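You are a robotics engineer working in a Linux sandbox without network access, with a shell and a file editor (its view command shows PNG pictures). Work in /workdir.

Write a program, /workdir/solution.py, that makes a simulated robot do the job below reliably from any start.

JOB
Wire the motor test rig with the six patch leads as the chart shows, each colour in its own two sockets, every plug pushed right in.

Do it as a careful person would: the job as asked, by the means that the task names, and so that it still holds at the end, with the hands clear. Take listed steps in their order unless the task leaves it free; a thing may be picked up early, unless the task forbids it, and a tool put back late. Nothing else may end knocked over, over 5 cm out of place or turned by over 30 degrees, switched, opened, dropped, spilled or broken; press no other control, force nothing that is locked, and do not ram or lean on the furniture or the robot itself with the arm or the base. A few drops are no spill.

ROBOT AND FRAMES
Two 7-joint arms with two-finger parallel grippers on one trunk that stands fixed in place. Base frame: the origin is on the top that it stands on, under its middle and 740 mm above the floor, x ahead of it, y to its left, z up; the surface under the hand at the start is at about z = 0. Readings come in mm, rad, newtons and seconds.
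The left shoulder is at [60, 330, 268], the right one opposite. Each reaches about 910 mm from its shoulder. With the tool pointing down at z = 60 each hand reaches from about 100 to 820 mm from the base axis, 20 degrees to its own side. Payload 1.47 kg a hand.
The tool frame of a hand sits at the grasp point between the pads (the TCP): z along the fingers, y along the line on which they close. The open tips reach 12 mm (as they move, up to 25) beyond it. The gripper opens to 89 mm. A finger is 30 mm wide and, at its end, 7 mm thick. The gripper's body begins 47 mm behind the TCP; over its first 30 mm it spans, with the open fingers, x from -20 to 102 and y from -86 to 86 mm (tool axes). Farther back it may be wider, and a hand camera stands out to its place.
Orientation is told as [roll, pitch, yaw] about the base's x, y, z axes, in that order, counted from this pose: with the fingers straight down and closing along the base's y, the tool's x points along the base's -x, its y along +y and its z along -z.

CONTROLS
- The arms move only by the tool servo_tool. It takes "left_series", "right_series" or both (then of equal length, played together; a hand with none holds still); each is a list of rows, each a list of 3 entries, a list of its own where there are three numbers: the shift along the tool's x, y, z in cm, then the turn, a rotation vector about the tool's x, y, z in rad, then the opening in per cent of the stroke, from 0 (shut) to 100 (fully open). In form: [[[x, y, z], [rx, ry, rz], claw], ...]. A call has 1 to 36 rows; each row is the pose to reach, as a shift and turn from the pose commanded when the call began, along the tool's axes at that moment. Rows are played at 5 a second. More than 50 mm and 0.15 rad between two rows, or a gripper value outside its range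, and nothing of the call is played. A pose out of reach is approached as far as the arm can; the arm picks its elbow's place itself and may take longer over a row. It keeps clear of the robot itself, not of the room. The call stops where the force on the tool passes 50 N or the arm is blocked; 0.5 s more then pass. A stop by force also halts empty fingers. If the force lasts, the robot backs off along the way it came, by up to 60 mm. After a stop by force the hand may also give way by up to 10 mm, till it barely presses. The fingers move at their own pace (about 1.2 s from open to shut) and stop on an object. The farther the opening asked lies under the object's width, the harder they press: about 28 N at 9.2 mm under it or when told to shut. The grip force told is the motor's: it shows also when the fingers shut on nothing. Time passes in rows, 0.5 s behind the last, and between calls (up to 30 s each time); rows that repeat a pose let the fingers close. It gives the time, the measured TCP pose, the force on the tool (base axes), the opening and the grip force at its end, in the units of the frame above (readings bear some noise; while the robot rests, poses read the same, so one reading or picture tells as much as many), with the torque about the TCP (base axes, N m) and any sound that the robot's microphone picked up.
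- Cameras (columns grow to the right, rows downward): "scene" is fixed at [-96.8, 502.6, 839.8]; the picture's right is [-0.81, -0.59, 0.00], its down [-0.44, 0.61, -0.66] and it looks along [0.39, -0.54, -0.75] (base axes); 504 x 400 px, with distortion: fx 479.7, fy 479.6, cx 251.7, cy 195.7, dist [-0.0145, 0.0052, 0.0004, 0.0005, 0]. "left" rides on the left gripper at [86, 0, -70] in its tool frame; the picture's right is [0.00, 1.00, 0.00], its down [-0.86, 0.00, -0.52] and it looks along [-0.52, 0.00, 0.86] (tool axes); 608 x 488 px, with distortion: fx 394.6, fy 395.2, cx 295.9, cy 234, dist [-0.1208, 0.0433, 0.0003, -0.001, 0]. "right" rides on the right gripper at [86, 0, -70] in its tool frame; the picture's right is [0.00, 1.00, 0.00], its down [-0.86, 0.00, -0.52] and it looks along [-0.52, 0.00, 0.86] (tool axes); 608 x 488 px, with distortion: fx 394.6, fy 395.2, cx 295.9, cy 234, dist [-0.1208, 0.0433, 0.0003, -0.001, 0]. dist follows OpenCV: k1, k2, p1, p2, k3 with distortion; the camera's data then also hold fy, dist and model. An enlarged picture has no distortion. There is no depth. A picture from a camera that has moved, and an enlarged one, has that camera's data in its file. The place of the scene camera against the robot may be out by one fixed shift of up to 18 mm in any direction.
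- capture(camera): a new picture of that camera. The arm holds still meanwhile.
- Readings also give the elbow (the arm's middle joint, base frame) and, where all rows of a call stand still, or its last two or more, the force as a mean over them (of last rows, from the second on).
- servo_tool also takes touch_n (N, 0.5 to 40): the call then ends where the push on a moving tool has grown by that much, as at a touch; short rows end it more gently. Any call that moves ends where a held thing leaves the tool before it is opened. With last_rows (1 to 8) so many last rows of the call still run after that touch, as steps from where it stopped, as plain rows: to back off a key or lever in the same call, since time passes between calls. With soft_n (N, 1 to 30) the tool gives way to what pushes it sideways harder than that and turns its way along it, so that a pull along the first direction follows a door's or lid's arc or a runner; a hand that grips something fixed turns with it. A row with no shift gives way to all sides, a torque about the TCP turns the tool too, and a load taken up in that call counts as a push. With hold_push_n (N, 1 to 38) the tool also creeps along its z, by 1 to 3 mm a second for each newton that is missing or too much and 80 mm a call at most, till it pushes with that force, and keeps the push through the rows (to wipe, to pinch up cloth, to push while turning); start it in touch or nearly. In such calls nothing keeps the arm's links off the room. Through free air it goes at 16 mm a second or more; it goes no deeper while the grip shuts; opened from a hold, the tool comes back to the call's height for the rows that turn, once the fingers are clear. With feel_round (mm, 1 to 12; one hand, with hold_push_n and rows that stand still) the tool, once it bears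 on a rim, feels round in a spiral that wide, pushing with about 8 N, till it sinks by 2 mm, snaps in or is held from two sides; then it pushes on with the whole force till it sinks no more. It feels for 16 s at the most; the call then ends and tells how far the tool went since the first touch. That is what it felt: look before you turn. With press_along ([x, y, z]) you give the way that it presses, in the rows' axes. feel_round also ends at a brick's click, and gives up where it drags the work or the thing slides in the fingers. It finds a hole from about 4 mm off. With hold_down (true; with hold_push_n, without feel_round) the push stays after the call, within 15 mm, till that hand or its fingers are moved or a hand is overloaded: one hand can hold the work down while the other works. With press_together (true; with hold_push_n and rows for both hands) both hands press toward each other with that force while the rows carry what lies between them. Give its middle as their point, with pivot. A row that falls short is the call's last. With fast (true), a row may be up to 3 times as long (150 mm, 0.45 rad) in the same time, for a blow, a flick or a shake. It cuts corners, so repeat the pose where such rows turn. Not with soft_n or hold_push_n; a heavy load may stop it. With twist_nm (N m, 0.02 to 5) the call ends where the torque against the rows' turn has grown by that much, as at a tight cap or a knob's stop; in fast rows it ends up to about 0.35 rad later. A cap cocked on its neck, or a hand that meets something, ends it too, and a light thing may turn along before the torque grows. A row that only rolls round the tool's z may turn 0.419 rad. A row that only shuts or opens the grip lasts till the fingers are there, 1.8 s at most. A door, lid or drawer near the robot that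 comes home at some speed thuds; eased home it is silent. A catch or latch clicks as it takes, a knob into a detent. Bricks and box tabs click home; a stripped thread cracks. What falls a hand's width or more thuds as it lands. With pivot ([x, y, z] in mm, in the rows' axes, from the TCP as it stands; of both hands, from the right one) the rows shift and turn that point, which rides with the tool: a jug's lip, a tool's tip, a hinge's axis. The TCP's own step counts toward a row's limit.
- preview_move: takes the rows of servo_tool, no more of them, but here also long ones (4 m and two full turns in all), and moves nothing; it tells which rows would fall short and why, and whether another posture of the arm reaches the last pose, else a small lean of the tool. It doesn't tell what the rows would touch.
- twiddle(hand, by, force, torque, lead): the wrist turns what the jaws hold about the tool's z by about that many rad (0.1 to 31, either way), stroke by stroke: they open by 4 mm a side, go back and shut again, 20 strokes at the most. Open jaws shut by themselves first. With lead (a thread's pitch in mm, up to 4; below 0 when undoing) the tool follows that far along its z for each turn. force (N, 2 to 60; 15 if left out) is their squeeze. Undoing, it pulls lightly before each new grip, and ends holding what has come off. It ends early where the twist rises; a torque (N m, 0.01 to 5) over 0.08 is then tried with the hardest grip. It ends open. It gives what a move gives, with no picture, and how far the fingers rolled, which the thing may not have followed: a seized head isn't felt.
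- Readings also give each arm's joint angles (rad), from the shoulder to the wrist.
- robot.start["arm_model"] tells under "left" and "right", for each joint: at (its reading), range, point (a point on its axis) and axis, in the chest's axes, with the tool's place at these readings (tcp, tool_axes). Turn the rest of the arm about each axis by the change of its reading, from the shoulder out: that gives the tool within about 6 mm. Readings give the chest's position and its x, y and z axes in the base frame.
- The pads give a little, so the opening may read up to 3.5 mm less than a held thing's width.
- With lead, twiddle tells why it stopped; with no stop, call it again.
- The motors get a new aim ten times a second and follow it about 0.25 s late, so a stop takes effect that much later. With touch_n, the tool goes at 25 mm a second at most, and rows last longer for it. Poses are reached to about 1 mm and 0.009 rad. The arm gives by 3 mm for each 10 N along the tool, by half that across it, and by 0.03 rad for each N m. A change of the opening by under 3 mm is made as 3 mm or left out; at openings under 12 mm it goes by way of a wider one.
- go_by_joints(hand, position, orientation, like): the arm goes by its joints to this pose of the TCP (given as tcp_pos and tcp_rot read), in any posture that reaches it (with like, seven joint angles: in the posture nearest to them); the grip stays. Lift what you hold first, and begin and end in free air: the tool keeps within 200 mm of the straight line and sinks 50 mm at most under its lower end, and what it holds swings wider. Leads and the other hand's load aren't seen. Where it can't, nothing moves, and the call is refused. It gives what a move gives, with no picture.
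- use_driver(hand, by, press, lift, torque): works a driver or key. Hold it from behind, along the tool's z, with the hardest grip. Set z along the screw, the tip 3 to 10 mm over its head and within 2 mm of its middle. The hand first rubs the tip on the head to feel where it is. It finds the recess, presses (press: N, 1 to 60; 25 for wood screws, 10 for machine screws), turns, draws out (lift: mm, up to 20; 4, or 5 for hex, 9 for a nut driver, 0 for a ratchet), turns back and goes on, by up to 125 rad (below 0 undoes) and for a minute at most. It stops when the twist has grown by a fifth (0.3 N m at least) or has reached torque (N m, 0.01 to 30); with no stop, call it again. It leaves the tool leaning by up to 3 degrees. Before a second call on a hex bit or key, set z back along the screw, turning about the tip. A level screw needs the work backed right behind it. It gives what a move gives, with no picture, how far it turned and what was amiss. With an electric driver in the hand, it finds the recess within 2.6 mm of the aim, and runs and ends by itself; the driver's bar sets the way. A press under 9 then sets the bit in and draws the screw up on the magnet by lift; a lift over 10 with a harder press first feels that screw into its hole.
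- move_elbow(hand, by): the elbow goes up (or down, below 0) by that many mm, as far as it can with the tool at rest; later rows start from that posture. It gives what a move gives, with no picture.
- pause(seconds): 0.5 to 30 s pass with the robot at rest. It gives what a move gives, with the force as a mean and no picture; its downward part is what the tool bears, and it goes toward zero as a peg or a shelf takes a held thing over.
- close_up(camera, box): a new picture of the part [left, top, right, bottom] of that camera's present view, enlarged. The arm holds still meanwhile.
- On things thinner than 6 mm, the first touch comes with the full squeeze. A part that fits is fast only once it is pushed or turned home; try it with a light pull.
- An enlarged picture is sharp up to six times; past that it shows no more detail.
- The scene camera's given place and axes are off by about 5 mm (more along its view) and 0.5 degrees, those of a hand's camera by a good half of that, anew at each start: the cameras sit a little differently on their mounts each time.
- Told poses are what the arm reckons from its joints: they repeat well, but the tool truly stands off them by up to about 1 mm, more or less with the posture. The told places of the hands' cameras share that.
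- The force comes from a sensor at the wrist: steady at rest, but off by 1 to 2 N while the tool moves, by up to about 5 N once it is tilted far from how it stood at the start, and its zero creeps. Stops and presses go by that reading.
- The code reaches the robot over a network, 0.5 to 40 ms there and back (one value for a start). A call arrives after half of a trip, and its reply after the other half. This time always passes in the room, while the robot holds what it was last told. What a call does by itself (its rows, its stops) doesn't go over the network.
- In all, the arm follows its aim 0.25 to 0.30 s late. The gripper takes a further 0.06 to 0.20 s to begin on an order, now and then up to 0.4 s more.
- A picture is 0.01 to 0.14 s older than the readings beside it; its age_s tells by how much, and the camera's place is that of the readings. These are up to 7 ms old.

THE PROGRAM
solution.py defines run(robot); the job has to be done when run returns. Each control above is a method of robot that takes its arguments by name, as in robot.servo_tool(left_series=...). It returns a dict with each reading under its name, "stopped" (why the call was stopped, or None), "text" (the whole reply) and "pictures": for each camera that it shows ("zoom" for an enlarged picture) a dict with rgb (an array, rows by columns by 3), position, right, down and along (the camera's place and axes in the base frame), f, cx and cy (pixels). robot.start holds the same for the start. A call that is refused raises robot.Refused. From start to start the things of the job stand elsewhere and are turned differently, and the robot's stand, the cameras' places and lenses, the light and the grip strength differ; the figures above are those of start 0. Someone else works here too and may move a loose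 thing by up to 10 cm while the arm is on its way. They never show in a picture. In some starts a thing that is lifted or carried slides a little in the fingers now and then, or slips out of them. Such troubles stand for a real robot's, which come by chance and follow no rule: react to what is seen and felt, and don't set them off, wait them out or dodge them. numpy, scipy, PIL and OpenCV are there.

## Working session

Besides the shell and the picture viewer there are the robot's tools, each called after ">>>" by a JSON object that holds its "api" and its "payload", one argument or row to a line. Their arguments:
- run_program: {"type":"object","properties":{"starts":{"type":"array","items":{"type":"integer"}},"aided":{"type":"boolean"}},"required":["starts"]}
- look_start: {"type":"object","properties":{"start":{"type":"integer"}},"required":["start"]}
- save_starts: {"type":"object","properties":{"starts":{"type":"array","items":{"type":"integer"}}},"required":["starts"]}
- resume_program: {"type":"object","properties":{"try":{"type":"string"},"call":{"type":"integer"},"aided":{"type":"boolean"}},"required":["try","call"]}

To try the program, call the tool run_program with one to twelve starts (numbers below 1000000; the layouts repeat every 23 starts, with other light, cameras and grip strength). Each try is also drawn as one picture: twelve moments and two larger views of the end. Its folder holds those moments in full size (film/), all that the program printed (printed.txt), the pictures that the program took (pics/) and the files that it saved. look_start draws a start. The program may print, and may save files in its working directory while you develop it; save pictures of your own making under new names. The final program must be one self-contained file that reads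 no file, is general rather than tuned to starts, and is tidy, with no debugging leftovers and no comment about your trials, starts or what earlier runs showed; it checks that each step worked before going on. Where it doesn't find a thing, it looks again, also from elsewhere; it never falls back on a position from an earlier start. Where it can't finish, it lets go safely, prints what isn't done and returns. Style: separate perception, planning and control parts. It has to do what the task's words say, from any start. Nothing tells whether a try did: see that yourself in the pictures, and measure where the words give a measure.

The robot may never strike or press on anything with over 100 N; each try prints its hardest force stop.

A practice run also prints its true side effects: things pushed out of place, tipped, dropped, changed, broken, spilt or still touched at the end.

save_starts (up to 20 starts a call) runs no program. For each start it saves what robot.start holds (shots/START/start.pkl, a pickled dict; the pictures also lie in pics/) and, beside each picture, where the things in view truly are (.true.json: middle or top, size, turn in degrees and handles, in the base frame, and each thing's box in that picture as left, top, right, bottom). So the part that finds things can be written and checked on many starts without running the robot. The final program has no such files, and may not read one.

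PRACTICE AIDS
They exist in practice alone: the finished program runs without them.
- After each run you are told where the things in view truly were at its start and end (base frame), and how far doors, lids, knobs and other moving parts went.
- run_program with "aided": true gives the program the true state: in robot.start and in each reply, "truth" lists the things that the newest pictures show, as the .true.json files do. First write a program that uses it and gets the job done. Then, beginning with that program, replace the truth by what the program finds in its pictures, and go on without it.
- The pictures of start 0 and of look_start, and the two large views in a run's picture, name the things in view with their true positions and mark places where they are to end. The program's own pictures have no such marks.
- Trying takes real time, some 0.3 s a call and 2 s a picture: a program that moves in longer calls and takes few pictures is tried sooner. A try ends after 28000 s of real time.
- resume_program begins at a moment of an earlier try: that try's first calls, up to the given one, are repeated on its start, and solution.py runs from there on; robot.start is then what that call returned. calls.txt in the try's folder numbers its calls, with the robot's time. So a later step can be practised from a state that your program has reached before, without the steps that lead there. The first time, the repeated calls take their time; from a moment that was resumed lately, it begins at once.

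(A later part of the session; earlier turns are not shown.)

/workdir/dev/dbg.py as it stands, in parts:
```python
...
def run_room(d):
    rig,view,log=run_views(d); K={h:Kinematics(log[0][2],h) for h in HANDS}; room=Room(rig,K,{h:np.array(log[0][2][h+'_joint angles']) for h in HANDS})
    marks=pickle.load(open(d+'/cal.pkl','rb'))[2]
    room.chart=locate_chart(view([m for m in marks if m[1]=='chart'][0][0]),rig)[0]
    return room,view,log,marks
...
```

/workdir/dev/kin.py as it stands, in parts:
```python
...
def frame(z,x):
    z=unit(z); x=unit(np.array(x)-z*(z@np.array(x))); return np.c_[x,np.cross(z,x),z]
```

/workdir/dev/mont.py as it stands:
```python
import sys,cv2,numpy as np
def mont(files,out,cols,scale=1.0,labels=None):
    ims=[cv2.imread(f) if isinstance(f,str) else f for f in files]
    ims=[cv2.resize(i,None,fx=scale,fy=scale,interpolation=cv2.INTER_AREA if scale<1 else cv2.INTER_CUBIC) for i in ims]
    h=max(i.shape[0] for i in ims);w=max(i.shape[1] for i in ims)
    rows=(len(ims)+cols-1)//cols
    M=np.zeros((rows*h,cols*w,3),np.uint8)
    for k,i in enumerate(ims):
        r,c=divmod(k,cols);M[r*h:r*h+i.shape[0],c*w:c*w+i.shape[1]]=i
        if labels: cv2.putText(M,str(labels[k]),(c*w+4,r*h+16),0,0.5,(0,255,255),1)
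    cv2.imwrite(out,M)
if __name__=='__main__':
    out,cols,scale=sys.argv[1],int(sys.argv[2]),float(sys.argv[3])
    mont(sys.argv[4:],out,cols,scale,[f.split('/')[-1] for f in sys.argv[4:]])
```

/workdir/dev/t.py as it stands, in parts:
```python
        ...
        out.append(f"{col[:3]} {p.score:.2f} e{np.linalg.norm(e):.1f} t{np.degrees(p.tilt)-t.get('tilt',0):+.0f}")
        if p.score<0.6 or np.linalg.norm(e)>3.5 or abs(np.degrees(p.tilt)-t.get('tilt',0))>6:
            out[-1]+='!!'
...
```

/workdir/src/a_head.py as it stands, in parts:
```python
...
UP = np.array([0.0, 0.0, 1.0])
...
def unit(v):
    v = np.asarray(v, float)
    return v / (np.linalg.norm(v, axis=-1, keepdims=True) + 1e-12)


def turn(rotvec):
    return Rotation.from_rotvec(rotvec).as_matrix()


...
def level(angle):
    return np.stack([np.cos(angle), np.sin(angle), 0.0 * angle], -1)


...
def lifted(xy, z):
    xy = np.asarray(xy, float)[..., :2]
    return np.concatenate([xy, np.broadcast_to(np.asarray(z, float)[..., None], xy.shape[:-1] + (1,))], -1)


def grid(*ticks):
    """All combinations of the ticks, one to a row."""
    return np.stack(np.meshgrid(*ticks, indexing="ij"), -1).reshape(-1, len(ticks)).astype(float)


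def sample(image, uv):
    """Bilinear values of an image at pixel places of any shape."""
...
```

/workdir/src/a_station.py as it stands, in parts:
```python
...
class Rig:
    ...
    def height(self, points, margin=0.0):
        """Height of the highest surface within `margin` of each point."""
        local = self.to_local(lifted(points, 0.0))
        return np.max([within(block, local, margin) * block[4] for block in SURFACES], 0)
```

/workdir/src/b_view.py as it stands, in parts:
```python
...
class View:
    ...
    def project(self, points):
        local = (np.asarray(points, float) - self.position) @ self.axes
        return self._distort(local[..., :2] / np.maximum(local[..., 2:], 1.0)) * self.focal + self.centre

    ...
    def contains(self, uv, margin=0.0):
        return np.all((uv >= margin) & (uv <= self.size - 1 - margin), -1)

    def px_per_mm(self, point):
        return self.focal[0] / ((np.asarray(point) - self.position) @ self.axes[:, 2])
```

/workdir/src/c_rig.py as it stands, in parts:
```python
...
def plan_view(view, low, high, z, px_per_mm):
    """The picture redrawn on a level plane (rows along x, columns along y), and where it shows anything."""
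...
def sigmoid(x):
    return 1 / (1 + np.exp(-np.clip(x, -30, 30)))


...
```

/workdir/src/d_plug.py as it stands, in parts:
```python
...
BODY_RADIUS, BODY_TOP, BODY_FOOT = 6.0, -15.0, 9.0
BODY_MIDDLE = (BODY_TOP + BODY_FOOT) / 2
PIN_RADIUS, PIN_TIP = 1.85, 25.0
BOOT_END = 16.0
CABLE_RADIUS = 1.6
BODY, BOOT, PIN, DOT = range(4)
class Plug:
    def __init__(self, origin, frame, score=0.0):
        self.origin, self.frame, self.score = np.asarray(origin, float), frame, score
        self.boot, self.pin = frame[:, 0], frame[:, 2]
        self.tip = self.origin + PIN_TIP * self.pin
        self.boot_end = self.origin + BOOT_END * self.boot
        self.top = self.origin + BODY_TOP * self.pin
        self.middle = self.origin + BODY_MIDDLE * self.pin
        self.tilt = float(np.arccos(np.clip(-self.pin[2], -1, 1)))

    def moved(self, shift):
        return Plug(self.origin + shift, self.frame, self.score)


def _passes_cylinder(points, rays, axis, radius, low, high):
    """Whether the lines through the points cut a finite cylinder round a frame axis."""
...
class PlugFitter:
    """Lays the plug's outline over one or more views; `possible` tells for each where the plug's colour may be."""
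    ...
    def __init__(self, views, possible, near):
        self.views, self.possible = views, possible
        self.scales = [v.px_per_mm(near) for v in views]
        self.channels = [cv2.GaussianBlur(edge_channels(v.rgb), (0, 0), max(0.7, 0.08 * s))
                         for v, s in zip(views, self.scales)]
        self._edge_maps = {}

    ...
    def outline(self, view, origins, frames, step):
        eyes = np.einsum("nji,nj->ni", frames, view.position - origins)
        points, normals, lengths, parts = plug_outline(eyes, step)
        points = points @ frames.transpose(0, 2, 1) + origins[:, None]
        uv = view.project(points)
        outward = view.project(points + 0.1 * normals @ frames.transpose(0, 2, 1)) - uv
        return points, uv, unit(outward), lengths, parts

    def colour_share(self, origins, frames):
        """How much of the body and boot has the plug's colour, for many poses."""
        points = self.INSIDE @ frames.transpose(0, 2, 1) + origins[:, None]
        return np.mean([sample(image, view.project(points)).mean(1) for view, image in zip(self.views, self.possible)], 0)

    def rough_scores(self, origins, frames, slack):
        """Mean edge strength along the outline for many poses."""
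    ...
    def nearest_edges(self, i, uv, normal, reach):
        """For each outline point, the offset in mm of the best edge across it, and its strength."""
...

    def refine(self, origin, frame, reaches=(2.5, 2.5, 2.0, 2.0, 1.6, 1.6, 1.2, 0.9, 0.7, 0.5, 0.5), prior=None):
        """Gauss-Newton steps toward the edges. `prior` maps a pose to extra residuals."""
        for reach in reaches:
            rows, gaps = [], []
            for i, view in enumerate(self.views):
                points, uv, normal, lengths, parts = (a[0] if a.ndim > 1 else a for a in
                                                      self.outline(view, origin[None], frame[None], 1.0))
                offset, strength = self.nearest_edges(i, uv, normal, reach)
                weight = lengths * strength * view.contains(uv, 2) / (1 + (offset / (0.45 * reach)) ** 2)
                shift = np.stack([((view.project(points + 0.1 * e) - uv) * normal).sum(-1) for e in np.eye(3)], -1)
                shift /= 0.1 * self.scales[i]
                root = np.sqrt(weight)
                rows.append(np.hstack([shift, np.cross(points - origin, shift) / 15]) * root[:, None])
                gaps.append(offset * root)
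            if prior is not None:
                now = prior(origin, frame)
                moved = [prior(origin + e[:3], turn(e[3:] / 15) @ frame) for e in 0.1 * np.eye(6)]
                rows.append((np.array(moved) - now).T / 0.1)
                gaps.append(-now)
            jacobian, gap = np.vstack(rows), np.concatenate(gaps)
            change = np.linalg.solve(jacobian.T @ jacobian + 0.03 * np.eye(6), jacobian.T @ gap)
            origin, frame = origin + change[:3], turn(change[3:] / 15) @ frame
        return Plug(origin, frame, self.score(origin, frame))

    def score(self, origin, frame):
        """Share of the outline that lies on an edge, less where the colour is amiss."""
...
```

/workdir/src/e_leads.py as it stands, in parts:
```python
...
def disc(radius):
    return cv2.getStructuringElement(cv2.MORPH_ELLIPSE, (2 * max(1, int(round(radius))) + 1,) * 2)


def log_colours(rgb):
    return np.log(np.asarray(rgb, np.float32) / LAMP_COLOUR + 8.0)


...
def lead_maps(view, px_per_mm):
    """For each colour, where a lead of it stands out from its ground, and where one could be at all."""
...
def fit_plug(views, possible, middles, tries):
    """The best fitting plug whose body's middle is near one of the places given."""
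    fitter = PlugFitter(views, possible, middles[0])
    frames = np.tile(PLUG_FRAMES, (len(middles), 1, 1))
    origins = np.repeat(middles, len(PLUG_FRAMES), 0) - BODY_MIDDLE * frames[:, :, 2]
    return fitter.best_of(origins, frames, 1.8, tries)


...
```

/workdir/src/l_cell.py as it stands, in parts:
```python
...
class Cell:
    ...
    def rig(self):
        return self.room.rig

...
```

View /workdir/view/a.png

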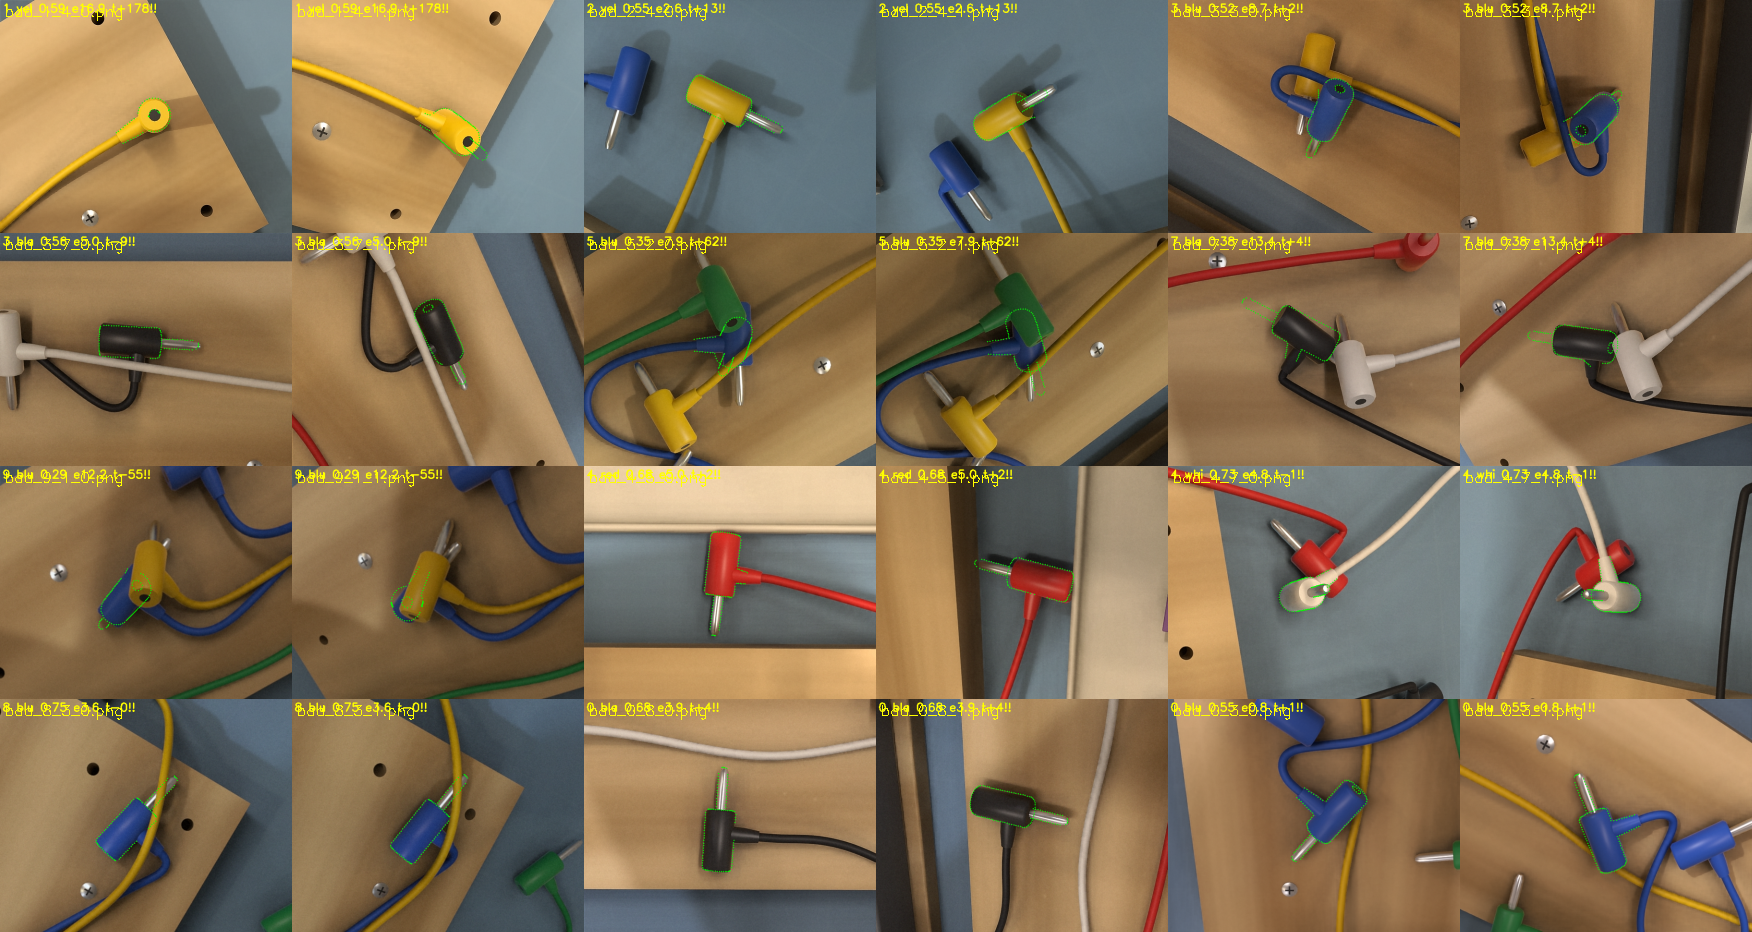

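```bash
cd /workdir; python3 - <<'E'
s=open('src/d_plug.py').read()
a=s.index('        return Plug(origin, frame, self.score(origin, frame))')
s=s[:a]+'''        return self.judged(origin[None], frame[None])[0]

    def judged(self, origins, frames):
        """Plugs with the share of their outline that lies on edges as score, and its length as evidence."""
        matched, whole = np.zeros((2, len(origins)))
        for i, view in enumerate(self.views):
            _, uv, normal, lengths, _ = self.outline(view, origins, frames, 1.0)
            tolerance = max(0.35, 1.0 / self.scales[i])
            offset, strength = self.nearest_edges(i, uv.reshape(-1, 2), normal.reshape(-1, 2), 3 * tolerance)
            good = (strength * np.exp(-0.5 * (offset / tolerance) ** 2)).reshape(lengths.shape) * view.contains(uv, 2)
            matched += (good * lengths).sum(1) / len(self.views)
            whole += lengths.sum(1) / len(self.views)
        matched *= 0.4 + 0.6 * self.colour_share(origins, frames)
        return [Plug(*values) for values in zip(origins, frames, matched / (whole + 10), matched - 0.42 * whole)]

    def best_twin(self, plug, prior=None):
        """The best of the poses that share the plug's body: spun about its axis, or end over end."""
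        spins = plug.frame @ turn(np.arange(24)[:, None] * np.pi / 12 * UP)
        for frames in (spins, spins * [1, -1, -1]):
            twin = max(self.judged(plug.middle - BODY_MIDDLE * frames[:, :, 2], frames), key=lambda p: p.evidence)
            plug = max(plug, self.refine(twin.origin, twin.frame, prior=prior), key=lambda p: p.evidence)
        return plug

    def best_of(self, origins, frames, slack, tries, prior=None):
        """Refines the best few, mutually different, of many poses and returns the winner."""
        shares = self.colour_share(origins, frames)
        kept = np.argsort(-shares)[:3000]
        origins, frames = origins[kept], frames[kept]
        scores = self.rough_scores(origins, frames, slack) * (0.4 + 0.6 * shares[kept])
        marks = np.hstack([origins + PIN_TIP * frames[:, :, 2], origins + BOOT_END * frames[:, :, 0]])
        plugs = []
        for _ in range(tries):
            k = scores.argmax()
            plugs.append(self.refine(origins[k], frames[k], prior=prior))
            scores[np.linalg.norm(marks - marks[k], axis=1) < 7.0] = -1
        return max(plugs, key=lambda p: p.evidence)

'''
s=s.replace('''    def __init__(self, origin, frame, score=0.0):
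        self.origin, self.frame, self.score = np.asarray(origin, float), frame, score''','''    def __init__(self, origin, frame, score=0.0, evidence=0.0):
        self.origin, self.frame, self.score, self.evidence = np.asarray(origin, float), frame, score, evidence''')
s=s.replace("return Plug(self.origin + shift, self.frame, self.score)","return Plug(self.origin + shift, self.frame, self.score, self.evidence)")
open('src/d_plug.py','w').write(s)
s=open('src/e_leads.py').read()
s=s.replace("    return fitter.best_of(origins, frames, 1.8, tries)","    return fitter.best_twin(fitter.best_twin(fitter.best_of(origins, frames, 1.8, tries)))")
open('src/e_leads.py','w').write(s)
E
sed -i 's/p.score<0.6 or/p.score<0.5 or/' dev/t.py
rm -f view/bad*; (python3 dev/t.py 0 1 2 3 4 5 & python3 dev/t.py 6 7 8 9 10 11; wait) | sort -n | awk -F'|' '{printf "%s:",substr($1,1,2); for(i=1;i<=NF;i++) if($i~/!!/) printf " [%d]%s",i,$i; print ""}'
```

```text
0 :
1 :
2 :
3 : [1]3 yel 0.64 e6.5 t+7!!  [3] blu 0.55 e4.5 t+2!!  [4] yel 0.48 e0.9 t+6!!  [7] bla 0.57 e6.9 t-8!! 
4 : [1]4 yel 0.58 e2.6 t-13!!  [3] yel 0.57 e4.0 t-2!!  [4] blu 0.54 e3.0 t-7!!  [5] red 0.68 e3.5 t-0!!  [7] whi 0.75 e4.8 t-1!!  [8] red 0.53 e3.6 t+0!! 
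5 : [2] blu 0.38 e5.2 t-73!! 
6 :
7 : [7] bla 0.40 e6.8 t+80!! 
8 : [3] blu 0.74 e5.1 t+0!! 
9 : [1]9 blu 0.32 e15.4 t+53!! 
10:
11:
```

```bash
cd /workdir; python3 dev/mont.py view/a.png 4 0.7 view/bad_3_1_?.png view/bad_8_3_?.png view/bad_3_7_?.png view/bad_4_1_?.png
```

```text
(no output)
```

View /workdir/view/a.png

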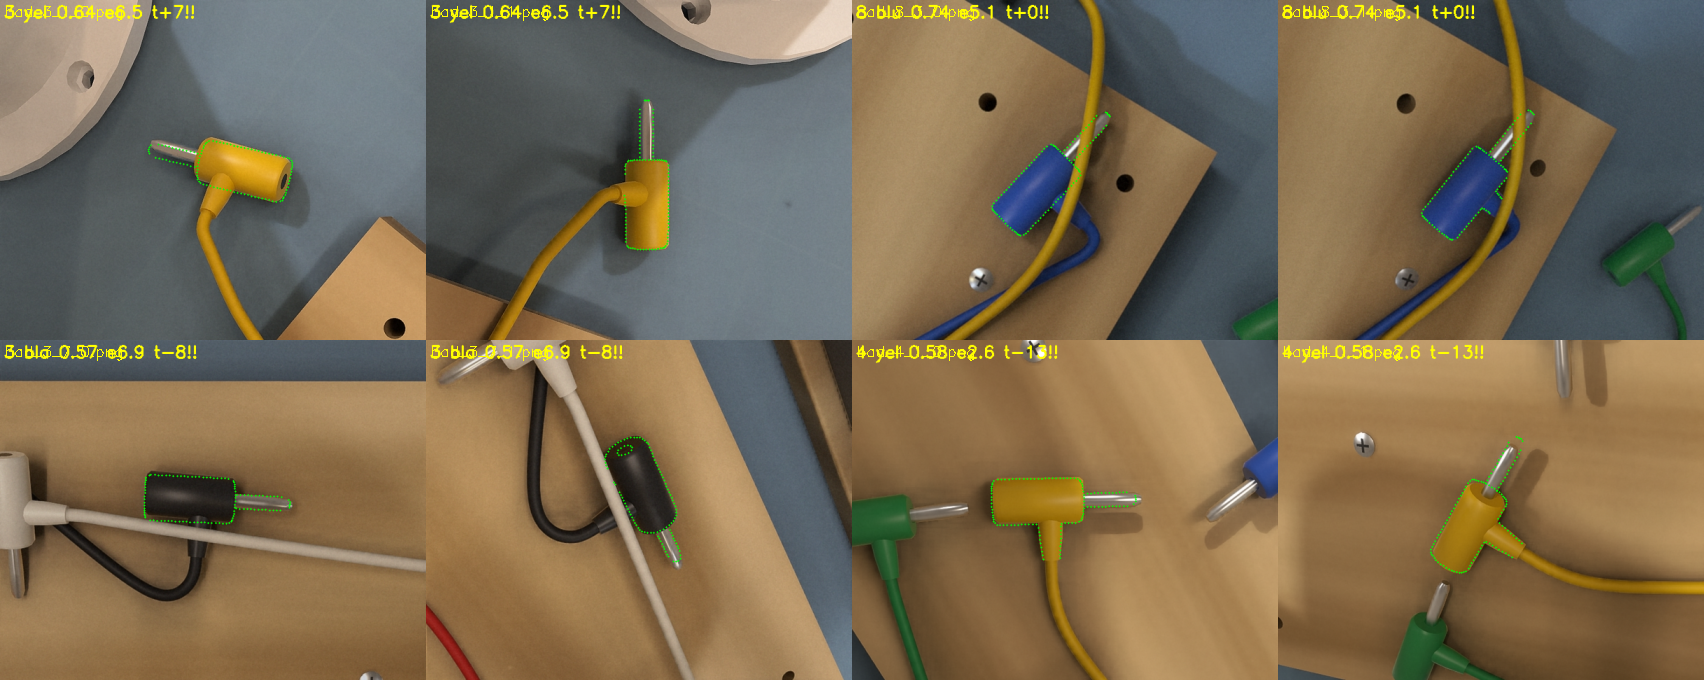

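```bash
cd /workdir; python3 - <<'E'
s=open('src/d_plug.py').read()
a=s.index('    def refine(self'); b=s.index('    def best_of(self')
s=s[:a]+'''    def refine(self, origin, frame, prior=None):
        """Gauss-Newton steps toward the edges; each view may slide a little. `prior` maps a pose to extra residuals."""
        count = len(self.views)
        slides = np.zeros((count, 2))
        for reach in (2.5, 2.5, 2.0, 2.0, 1.6, 1.6, 1.2, 0.9, 0.7, 0.5, 0.5):
            rows, gaps = [0.8 * np.eye(6 + 2 * count)[6:]], [-0.8 * slides.ravel()]
            for i, view in enumerate(self.views):
                points, uv, normal, lengths = (a[0] for a in self.outline(view, origin[None], frame[None], 1.0)[:4])
                offset, strength = self.nearest_edges(i, uv + slides[i] * self.scales[i], normal, reach)
                root = np.sqrt(lengths * strength * view.contains(uv, 2) / (1 + (offset / (0.45 * reach)) ** 2))
                shift = np.stack([((view.project(points + 0.1 * e) - uv) * normal).sum(-1) for e in np.eye(3)], -1)
                shift /= 0.1 * self.scales[i]
                rates = [shift, np.cross(points - origin, shift) / 15, np.kron(np.eye(count)[i], normal)]
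                rows.append(np.hstack(rates) * root[:, None])
                gaps.append(offset * root)
            if prior is not None:
                now = prior(origin, frame)
                moved = [prior(origin + e[:3], turn(e[3:6] / 15) @ frame) for e in 0.1 * np.eye(6 + 2 * count)]
                rows.append((np.array(moved) - now).T / 0.1)
                gaps.append(-now)
            jacobian, gap = np.vstack(rows), np.concatenate(gaps)
            change = np.linalg.solve(jacobian.T @ jacobian + 0.03 * np.eye(6 + 2 * count), jacobian.T @ gap)
            origin, frame = origin + change[:3], turn(change[3:6] / 15) @ frame
            slides += change[6:].reshape(-1, 2)
        return self.judged(origin[None], frame[None], slides)[0]

    def judged(self, origins, frames, slides):
        """Plugs with the share of their outline that lies on edges as score, and with all that speaks for them."""
        matched, whole, boot = np.zeros((3, len(origins)))
        for i, view in enumerate(self.views):
            _, uv, normal, lengths, parts = self.outline(view, origins, frames, 1.0)
            uv += slides[i] * self.scales[i]
            tolerance = max(0.35, 1.0 / self.scales[i])
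            offset, strength = self.nearest_edges(i, uv.reshape(-1, 2), normal.reshape(-1, 2), 3 * tolerance)
            good = (strength * np.exp(-0.5 * (offset / tolerance) ** 2)).reshape(lengths.shape) * view.contains(uv, 2)
            matched += (good * lengths).sum(1)
            whole += lengths.sum(1)
            inward = sample(self.possible[i], uv - 0.9 * self.scales[i] * normal)
            boot += ((inward - 0.6) * lengths * (parts == BOOT)).sum(1)
        matched *= 0.4 + 0.6 * self.colour_share(origins, frames)
        evidence = (matched - 0.42 * whole + boot - 1.5 * (slides ** 2).sum()) / len(self.views)
        return [Plug(*values, slides) for values in zip(origins, frames, matched / (whole + 10 * len(slides)), evidence)]

    def best_twin(self, plug, prior=None):
        """The best of the poses that share the plug's body: spun about its axis, or end over end."""
        spins = plug.frame @ turn(np.arange(24)[:, None] * np.pi / 12 * UP)
        for frames in (spins, spins * [1, -1, -1]):
            twins = self.judged(plug.middle - BODY_MIDDLE * frames[:, :, 2], frames, plug.slides)
            twin = max(twins, key=lambda p: p.evidence)
            plug = max(plug, self.refine(twin.origin, twin.frame, prior), key=lambda p: p.evidence)
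        return plug

'''+s[b:]
s=s.replace("evidence=0.0):","evidence=0.0, slides=None):").replace("        self.boot, self.pin = frame","        self.slides = slides\n        self.boot, self.pin = frame").replace("self.score, self.evidence)","self.score, self.evidence, self.slides)")
open('src/d_plug.py','w').write(s)
E
rm -f view/bad*; (python3 dev/t.py 0 1 2 3 4 5 & python3 dev/t.py 6 7 8 9 10 11; wait) | sort -n >view/o.txt; awk -F'|' '{printf "%s:",substr($1,1,2); for(i=1;i<=NF;i++) if($i~/!!/) printf " [%d]%s",i,$i; print ""}' view/o.txt; head -2 view/o.txt
```

```text
0 :
1 :
2 :
3 :
4 : [3] yel 0.75 e4.5 t+1!!  [7] whi 0.77 e4.2 t-1!! 
5 : [2] blu 0.38 e7.6 t+62!! 
6 :
7 : [7] bla 0.42 e8.5 t-52!! 
8 :
9 : [1]9 blu 0.34 e11.4 t+65!! 
10:
11:
0 yel 0.77 e1.2 t+0 | gre 0.77 e0.8 t-2 | blu 0.80 e1.0 t+1 | blu 0.74 e0.8 t-1 | yel 0.78 e1.6 t+1 | red 0.77 e0.2 t+1 | whi 0.74 e1.4 t+0 | bla 0.73 e1.3 t+2 | red 0.79 e1.0 t-0 | whi 0.75 e1.7 t+0 | bla 0.74 e0.6 t-2 11
1 yel 0.76 e2.0 t-1 | blu 0.78 e1.9 t-1 | blu 0.82 e1.7 t+0 | yel 0.75 e2.0 t+0 | red 0.78 e0.7 t-1 | whi 0.72 e1.2 t+0 | bla 0.75 e0.8 t+0 | red 0.82 e0.8 t+0 | whi 0.73 e1.3 t+0 | bla 0.70 e2.6 t+0 9
```

```bash
cd /workdir
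cat > src/e_tangle.py <<'E'

# ======================================================================
# Perception: what lies round a plug, and which lead lies on which
# ======================================================================

def cable_maps(view, px_per_mm):
    """For each colour, where a lead surely is: shadows are left out of the black."""
    salient = lead_maps(view, px_per_mm)[0]
    log = log_colours(cv2.GaussianBlur(view.rgb, (0, 0), 0.8))
    most, least = log.max(-1), log.min(-1)
    dark = sigmoid((np.percentile(most, 70) - 0.95 - most) / 0.08) * sigmoid((0.3 - (most - least)) / 0.04)
    black = cv2.morphologyEx(salient["black"] * dark, cv2.MORPH_CLOSE, disc(0.8 * px_per_mm))
    return {**salient, "black": black}


def behind_plug(eye, points, plug, margin):
    """Whether each point's line of sight meets the plug, and whether it does so before the point."""
    local, eye = (points - plug.origin) @ plug.frame, (eye - plug.origin) @ plug.frame
    rays = unit(local - eye)
    meets = (_passes_cylinder(local, rays, 2, BODY_RADIUS + margin, BODY_TOP - margin, BODY_FOOT + margin)
             | _passes_cylinder(local, rays, 2, PIN_RADIUS + margin, BODY_FOOT, PIN_TIP + margin)
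             | _passes_cylinder(local, rays, 0, 3.0 + margin, 0.0, BOOT_END))
    return meets, meets & (((local - BODY_MIDDLE * UP) * rays).sum(-1) > 0)


class Clutter:
    """The leads round a place as a map of heights, from two or more views; a plug that is named is left out."""

    CELL, REACH = 1.25, 45.0

    def __init__(self, views, rig, place, colour, plug=None):
        self.low = place[:2] - self.REACH
        ticks = np.arange(0, 2 * self.REACH, self.CELL)
        columns = self.low + grid(ticks, ticks)
        ground = rig.height(columns)
        levels = np.arange(max(ground.min(), place[2] - 45) + CABLE_RADIUS, place[2] + 32, 1.5)
        points = lifted(np.repeat(columns[:, None], len(levels), 1), levels)
        allowed = {c: levels > ground[:, None] + 1.0 for c in COLOURS}
        shown = {c: np.zeros(points.shape[:2], bool) for c in COLOURS}
        for i, view in enumerate(views):
            scale = view.px_per_mm(place)
            uv = view.project(points) + (scale * plug.slides[i] if plug else 0)
            meets, hidden = behind_plug(view.position, points, plug, 1.0) if plug else (False, False)
            unseen = hidden | ~view.contains(uv)
            for c, image in cable_maps(view, scale).items():
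                image = cv2.morphologyEx(image, cv2.MORPH_OPEN, disc(0.8 * scale))
                there = (sample(image, uv) > 0.5) & ~unseen & ~(meets & np.bool_(c in (colour, "white", "black")))
                allowed[c] &= there | (unseen & (i > 0))
                shown[c] |= there
        self.points = {c: points[allowed[c] & shown[c]] for c in COLOURS}
        filled = np.any([allowed[c] & shown[c] for c in COLOURS], 0)
        self.tops = (filled * levels).max(1).reshape(len(ticks), -1).astype(np.float32)

    def heights(self, points, margin):
        """The height of the highest lead within `margin` of each point; zero where there is none."""
        tops = np.pad(cv2.dilate(self.tops, disc(margin / self.CELL)) if margin else self.tops, 1)
        cells = np.clip(np.round((points[..., :2] - self.low) / self.CELL).astype(int) + 1, 0, len(tops) - 1)
        return tops[cells[..., 0], cells[..., 1]]


def crossings(view, px_per_mm, colours):
    """The pairs (upper, lower) of colours where one lead cuts across another in the view."""
    shrink = 2.0 / px_per_mm
    masks = {c: cv2.resize(image, None, fx=shrink, fy=shrink, interpolation=cv2.INTER_AREA) > 0.5
             for c, image in cable_maps(view, px_per_mm).items() if c in colours}
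    masks = {c: ndimage.binary_opening(mask, disc(1)) for c, mask in masks.items()}
    pairs = set()
    for lower, mask in masks.items():
        bridged = np.zeros(mask.shape, bool)
        for way in level(np.arange(12) * np.pi / 12)[:, :2]:
            for gap in (6, 10, 16):
                steps = [np.round(sign * (gap + more) * way).astype(int) for sign in (1, -1) for more in (0, 4, 8)]
                bridged |= np.all([np.roll(mask, step, (0, 1)) for step in steps], 0)
        pairs |= {(upper, lower) for upper in masks if upper != lower and (bridged & masks[upper]).sum() > 12}
    return pairs
E
cat > dev/t.py <<'E'
exec(open('/workdir/dev/dbg.py').read())
ims=[]
BGR=dict(red=(0,0,255),black=(255,0,255),white=(255,255,0),yellow=(0,255,255),blue=(255,80,0),green=(0,255,0))
for n in map(int,sys.argv[1:]):
    d=f'runs/023_start{n}'; room,view,log,marks=run_room(d)
    for col,o,f,sc,t,idx in pickle.load(open(d+'/fits.pkl','rb')):
        views=[view(i) for i in idx]; maps=[lead_maps(v,v.px_per_mm(o))[1][col] for v in views]
        p=PlugFitter(views,maps,o).refine(o,f); t0=time.time(); c=Clutter(views,room.rig,p.middle,col,p); dt=time.time()-t0
        im,_=plan_view(views[0],c.low,c.low+90,p.middle[2]-3,2.4); im=im[...,::-1].copy()
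        g=room.rig.height(c.low+grid(np.arange(72)*1.25,np.arange(72)*1.25)).reshape(72,72)
        h=cv2.applyColorMap(np.clip((c.tops-g)*10,0,255).astype(np.uint8),cv2.COLORMAP_JET); h[c.tops==0]=0
        h=cv2.resize(h,im.shape[1::-1],interpolation=cv2.INTER_NEAREST); m=h.any(-1); im2=im//2; im2[m]=h[m]
        ims.append(np.hstack([im,im2]))
print(dt); mont(ims,'view/a.png',4,1.0)
E
python3 dev/t.py 3 8
```

```text
0.21879315376281738
```

View /workdir/view/a.png

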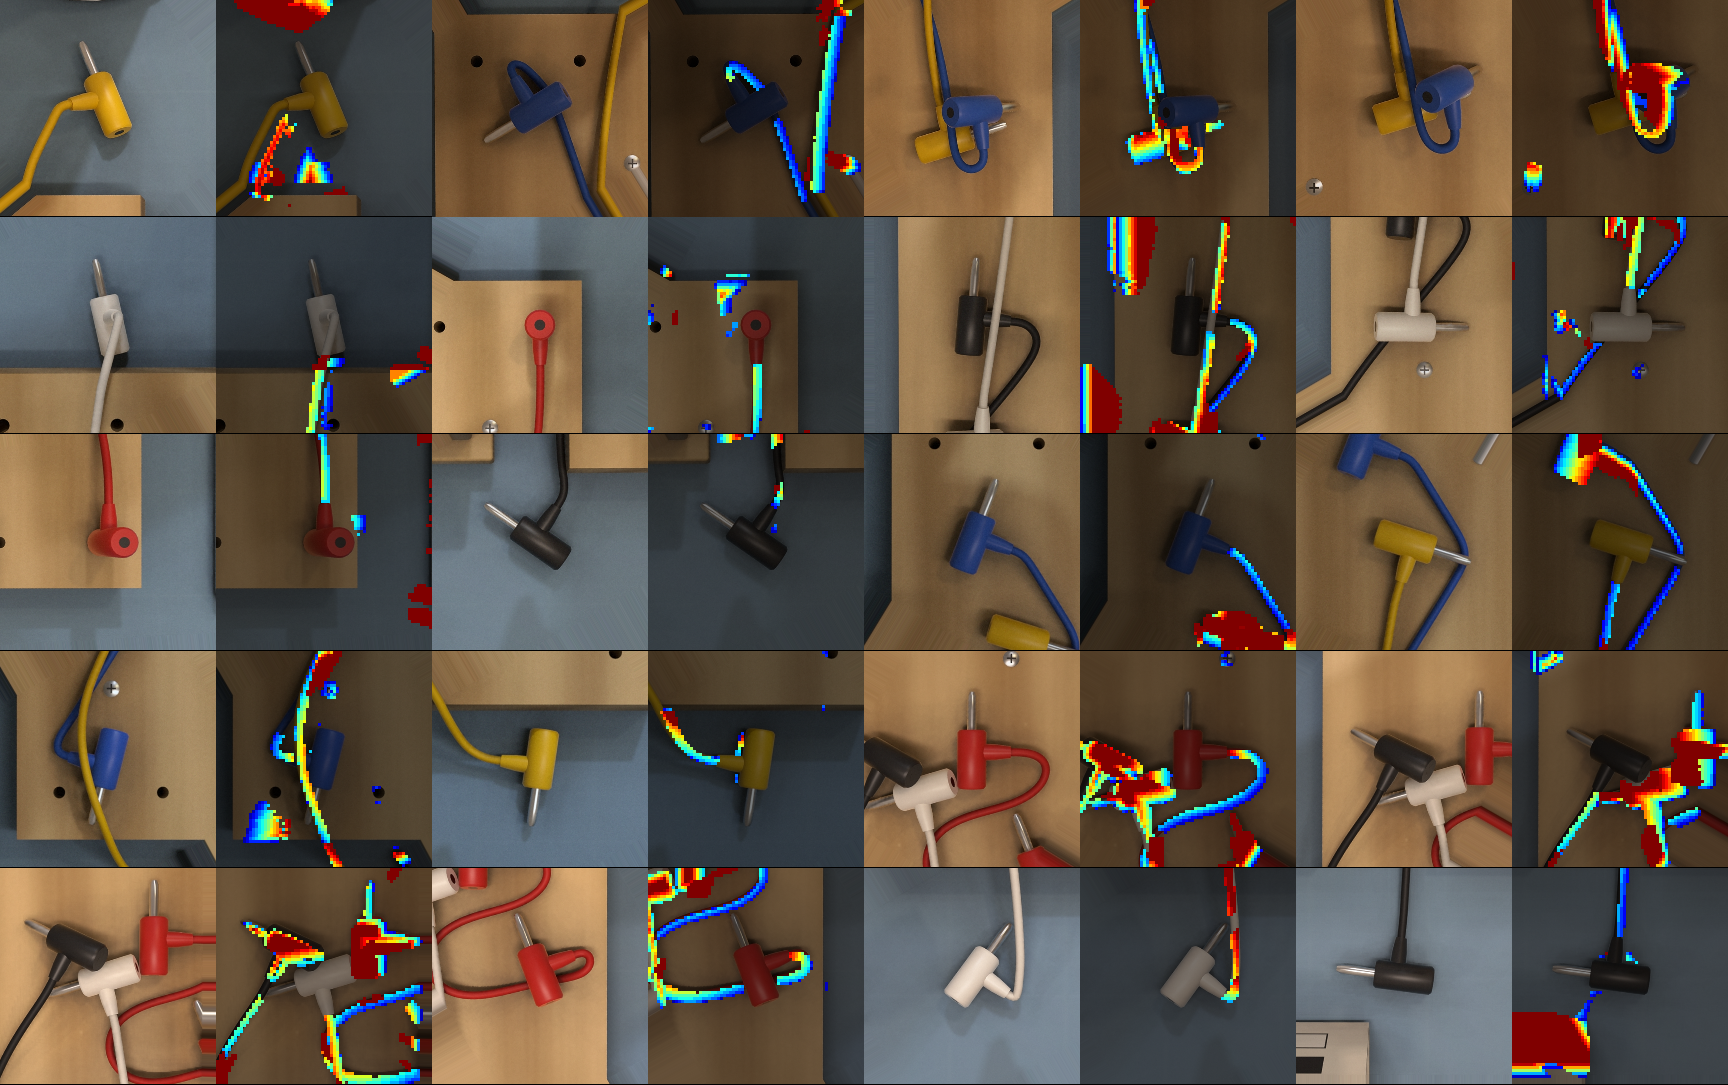

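```bash
cd /workdir; python3 - <<'E'
s=open('src/e_tangle.py').read()
s=s.replace('''    dark = sigmoid((np.percentile(most, 70) - 0.95 - most) / 0.08) * sigmoid((0.3 - (most - least)) / 0.04)
    black = cv2.morphologyEx(salient["black"] * dark, cv2.MORPH_CLOSE, disc(0.8 * px_per_mm))
    return {**salient, "black": black}''','''    dark = sigmoid((np.percentile(most, 70) - 0.85 - most) / 0.08) * sigmoid((0.34 - (most - least)) / 0.03)
    black = cv2.morphologyEx(salient["black"] * dark, cv2.MORPH_CLOSE, disc(1.0 * px_per_mm))
    return {**salient, "black": black, "white": salient["white"] * sigmoid((0.28 - (most - least)) / 0.02)}''')
s=s.replace('shadows are left out of the black.','shadows and sunlit bench are left out.')
a=s.index('        allowed = {c:'); b=s.index('        self.tops =')
s=s[:a]+'''        filled = {c: levels > ground[:, None] + 1.0 for c in COLOURS}
        for i, view in enumerate(views):
            scale = view.px_per_mm(place)
            uv = view.project(points) + (scale * plug.slides[i] if plug else 0)
            meets, hidden = behind_plug(view.position, points, plug, 1.0) if plug else np.zeros(2, bool)
            for c, image in cable_maps(view, scale).items():
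                image = cv2.dilate(cv2.erode(image, disc(0.7 * scale)), disc((1.3 if i else 0.7) * scale))
                there = (sample(image, uv) > 0.5) & view.contains(uv) & ~(meets if c in (colour, "white", "black") else hidden)
                filled[c] &= there | (hidden & (i > 0))
        self.points = {c: points[filled[c]] for c in COLOURS}
'''+s[b:].replace("(filled * levels)","(np.any(list(filled.values()), 0) * levels)")
open('src/e_tangle.py','w').write(s)
E
python3 dev/t.py 3 7
```

```text
0.251511812210083
```

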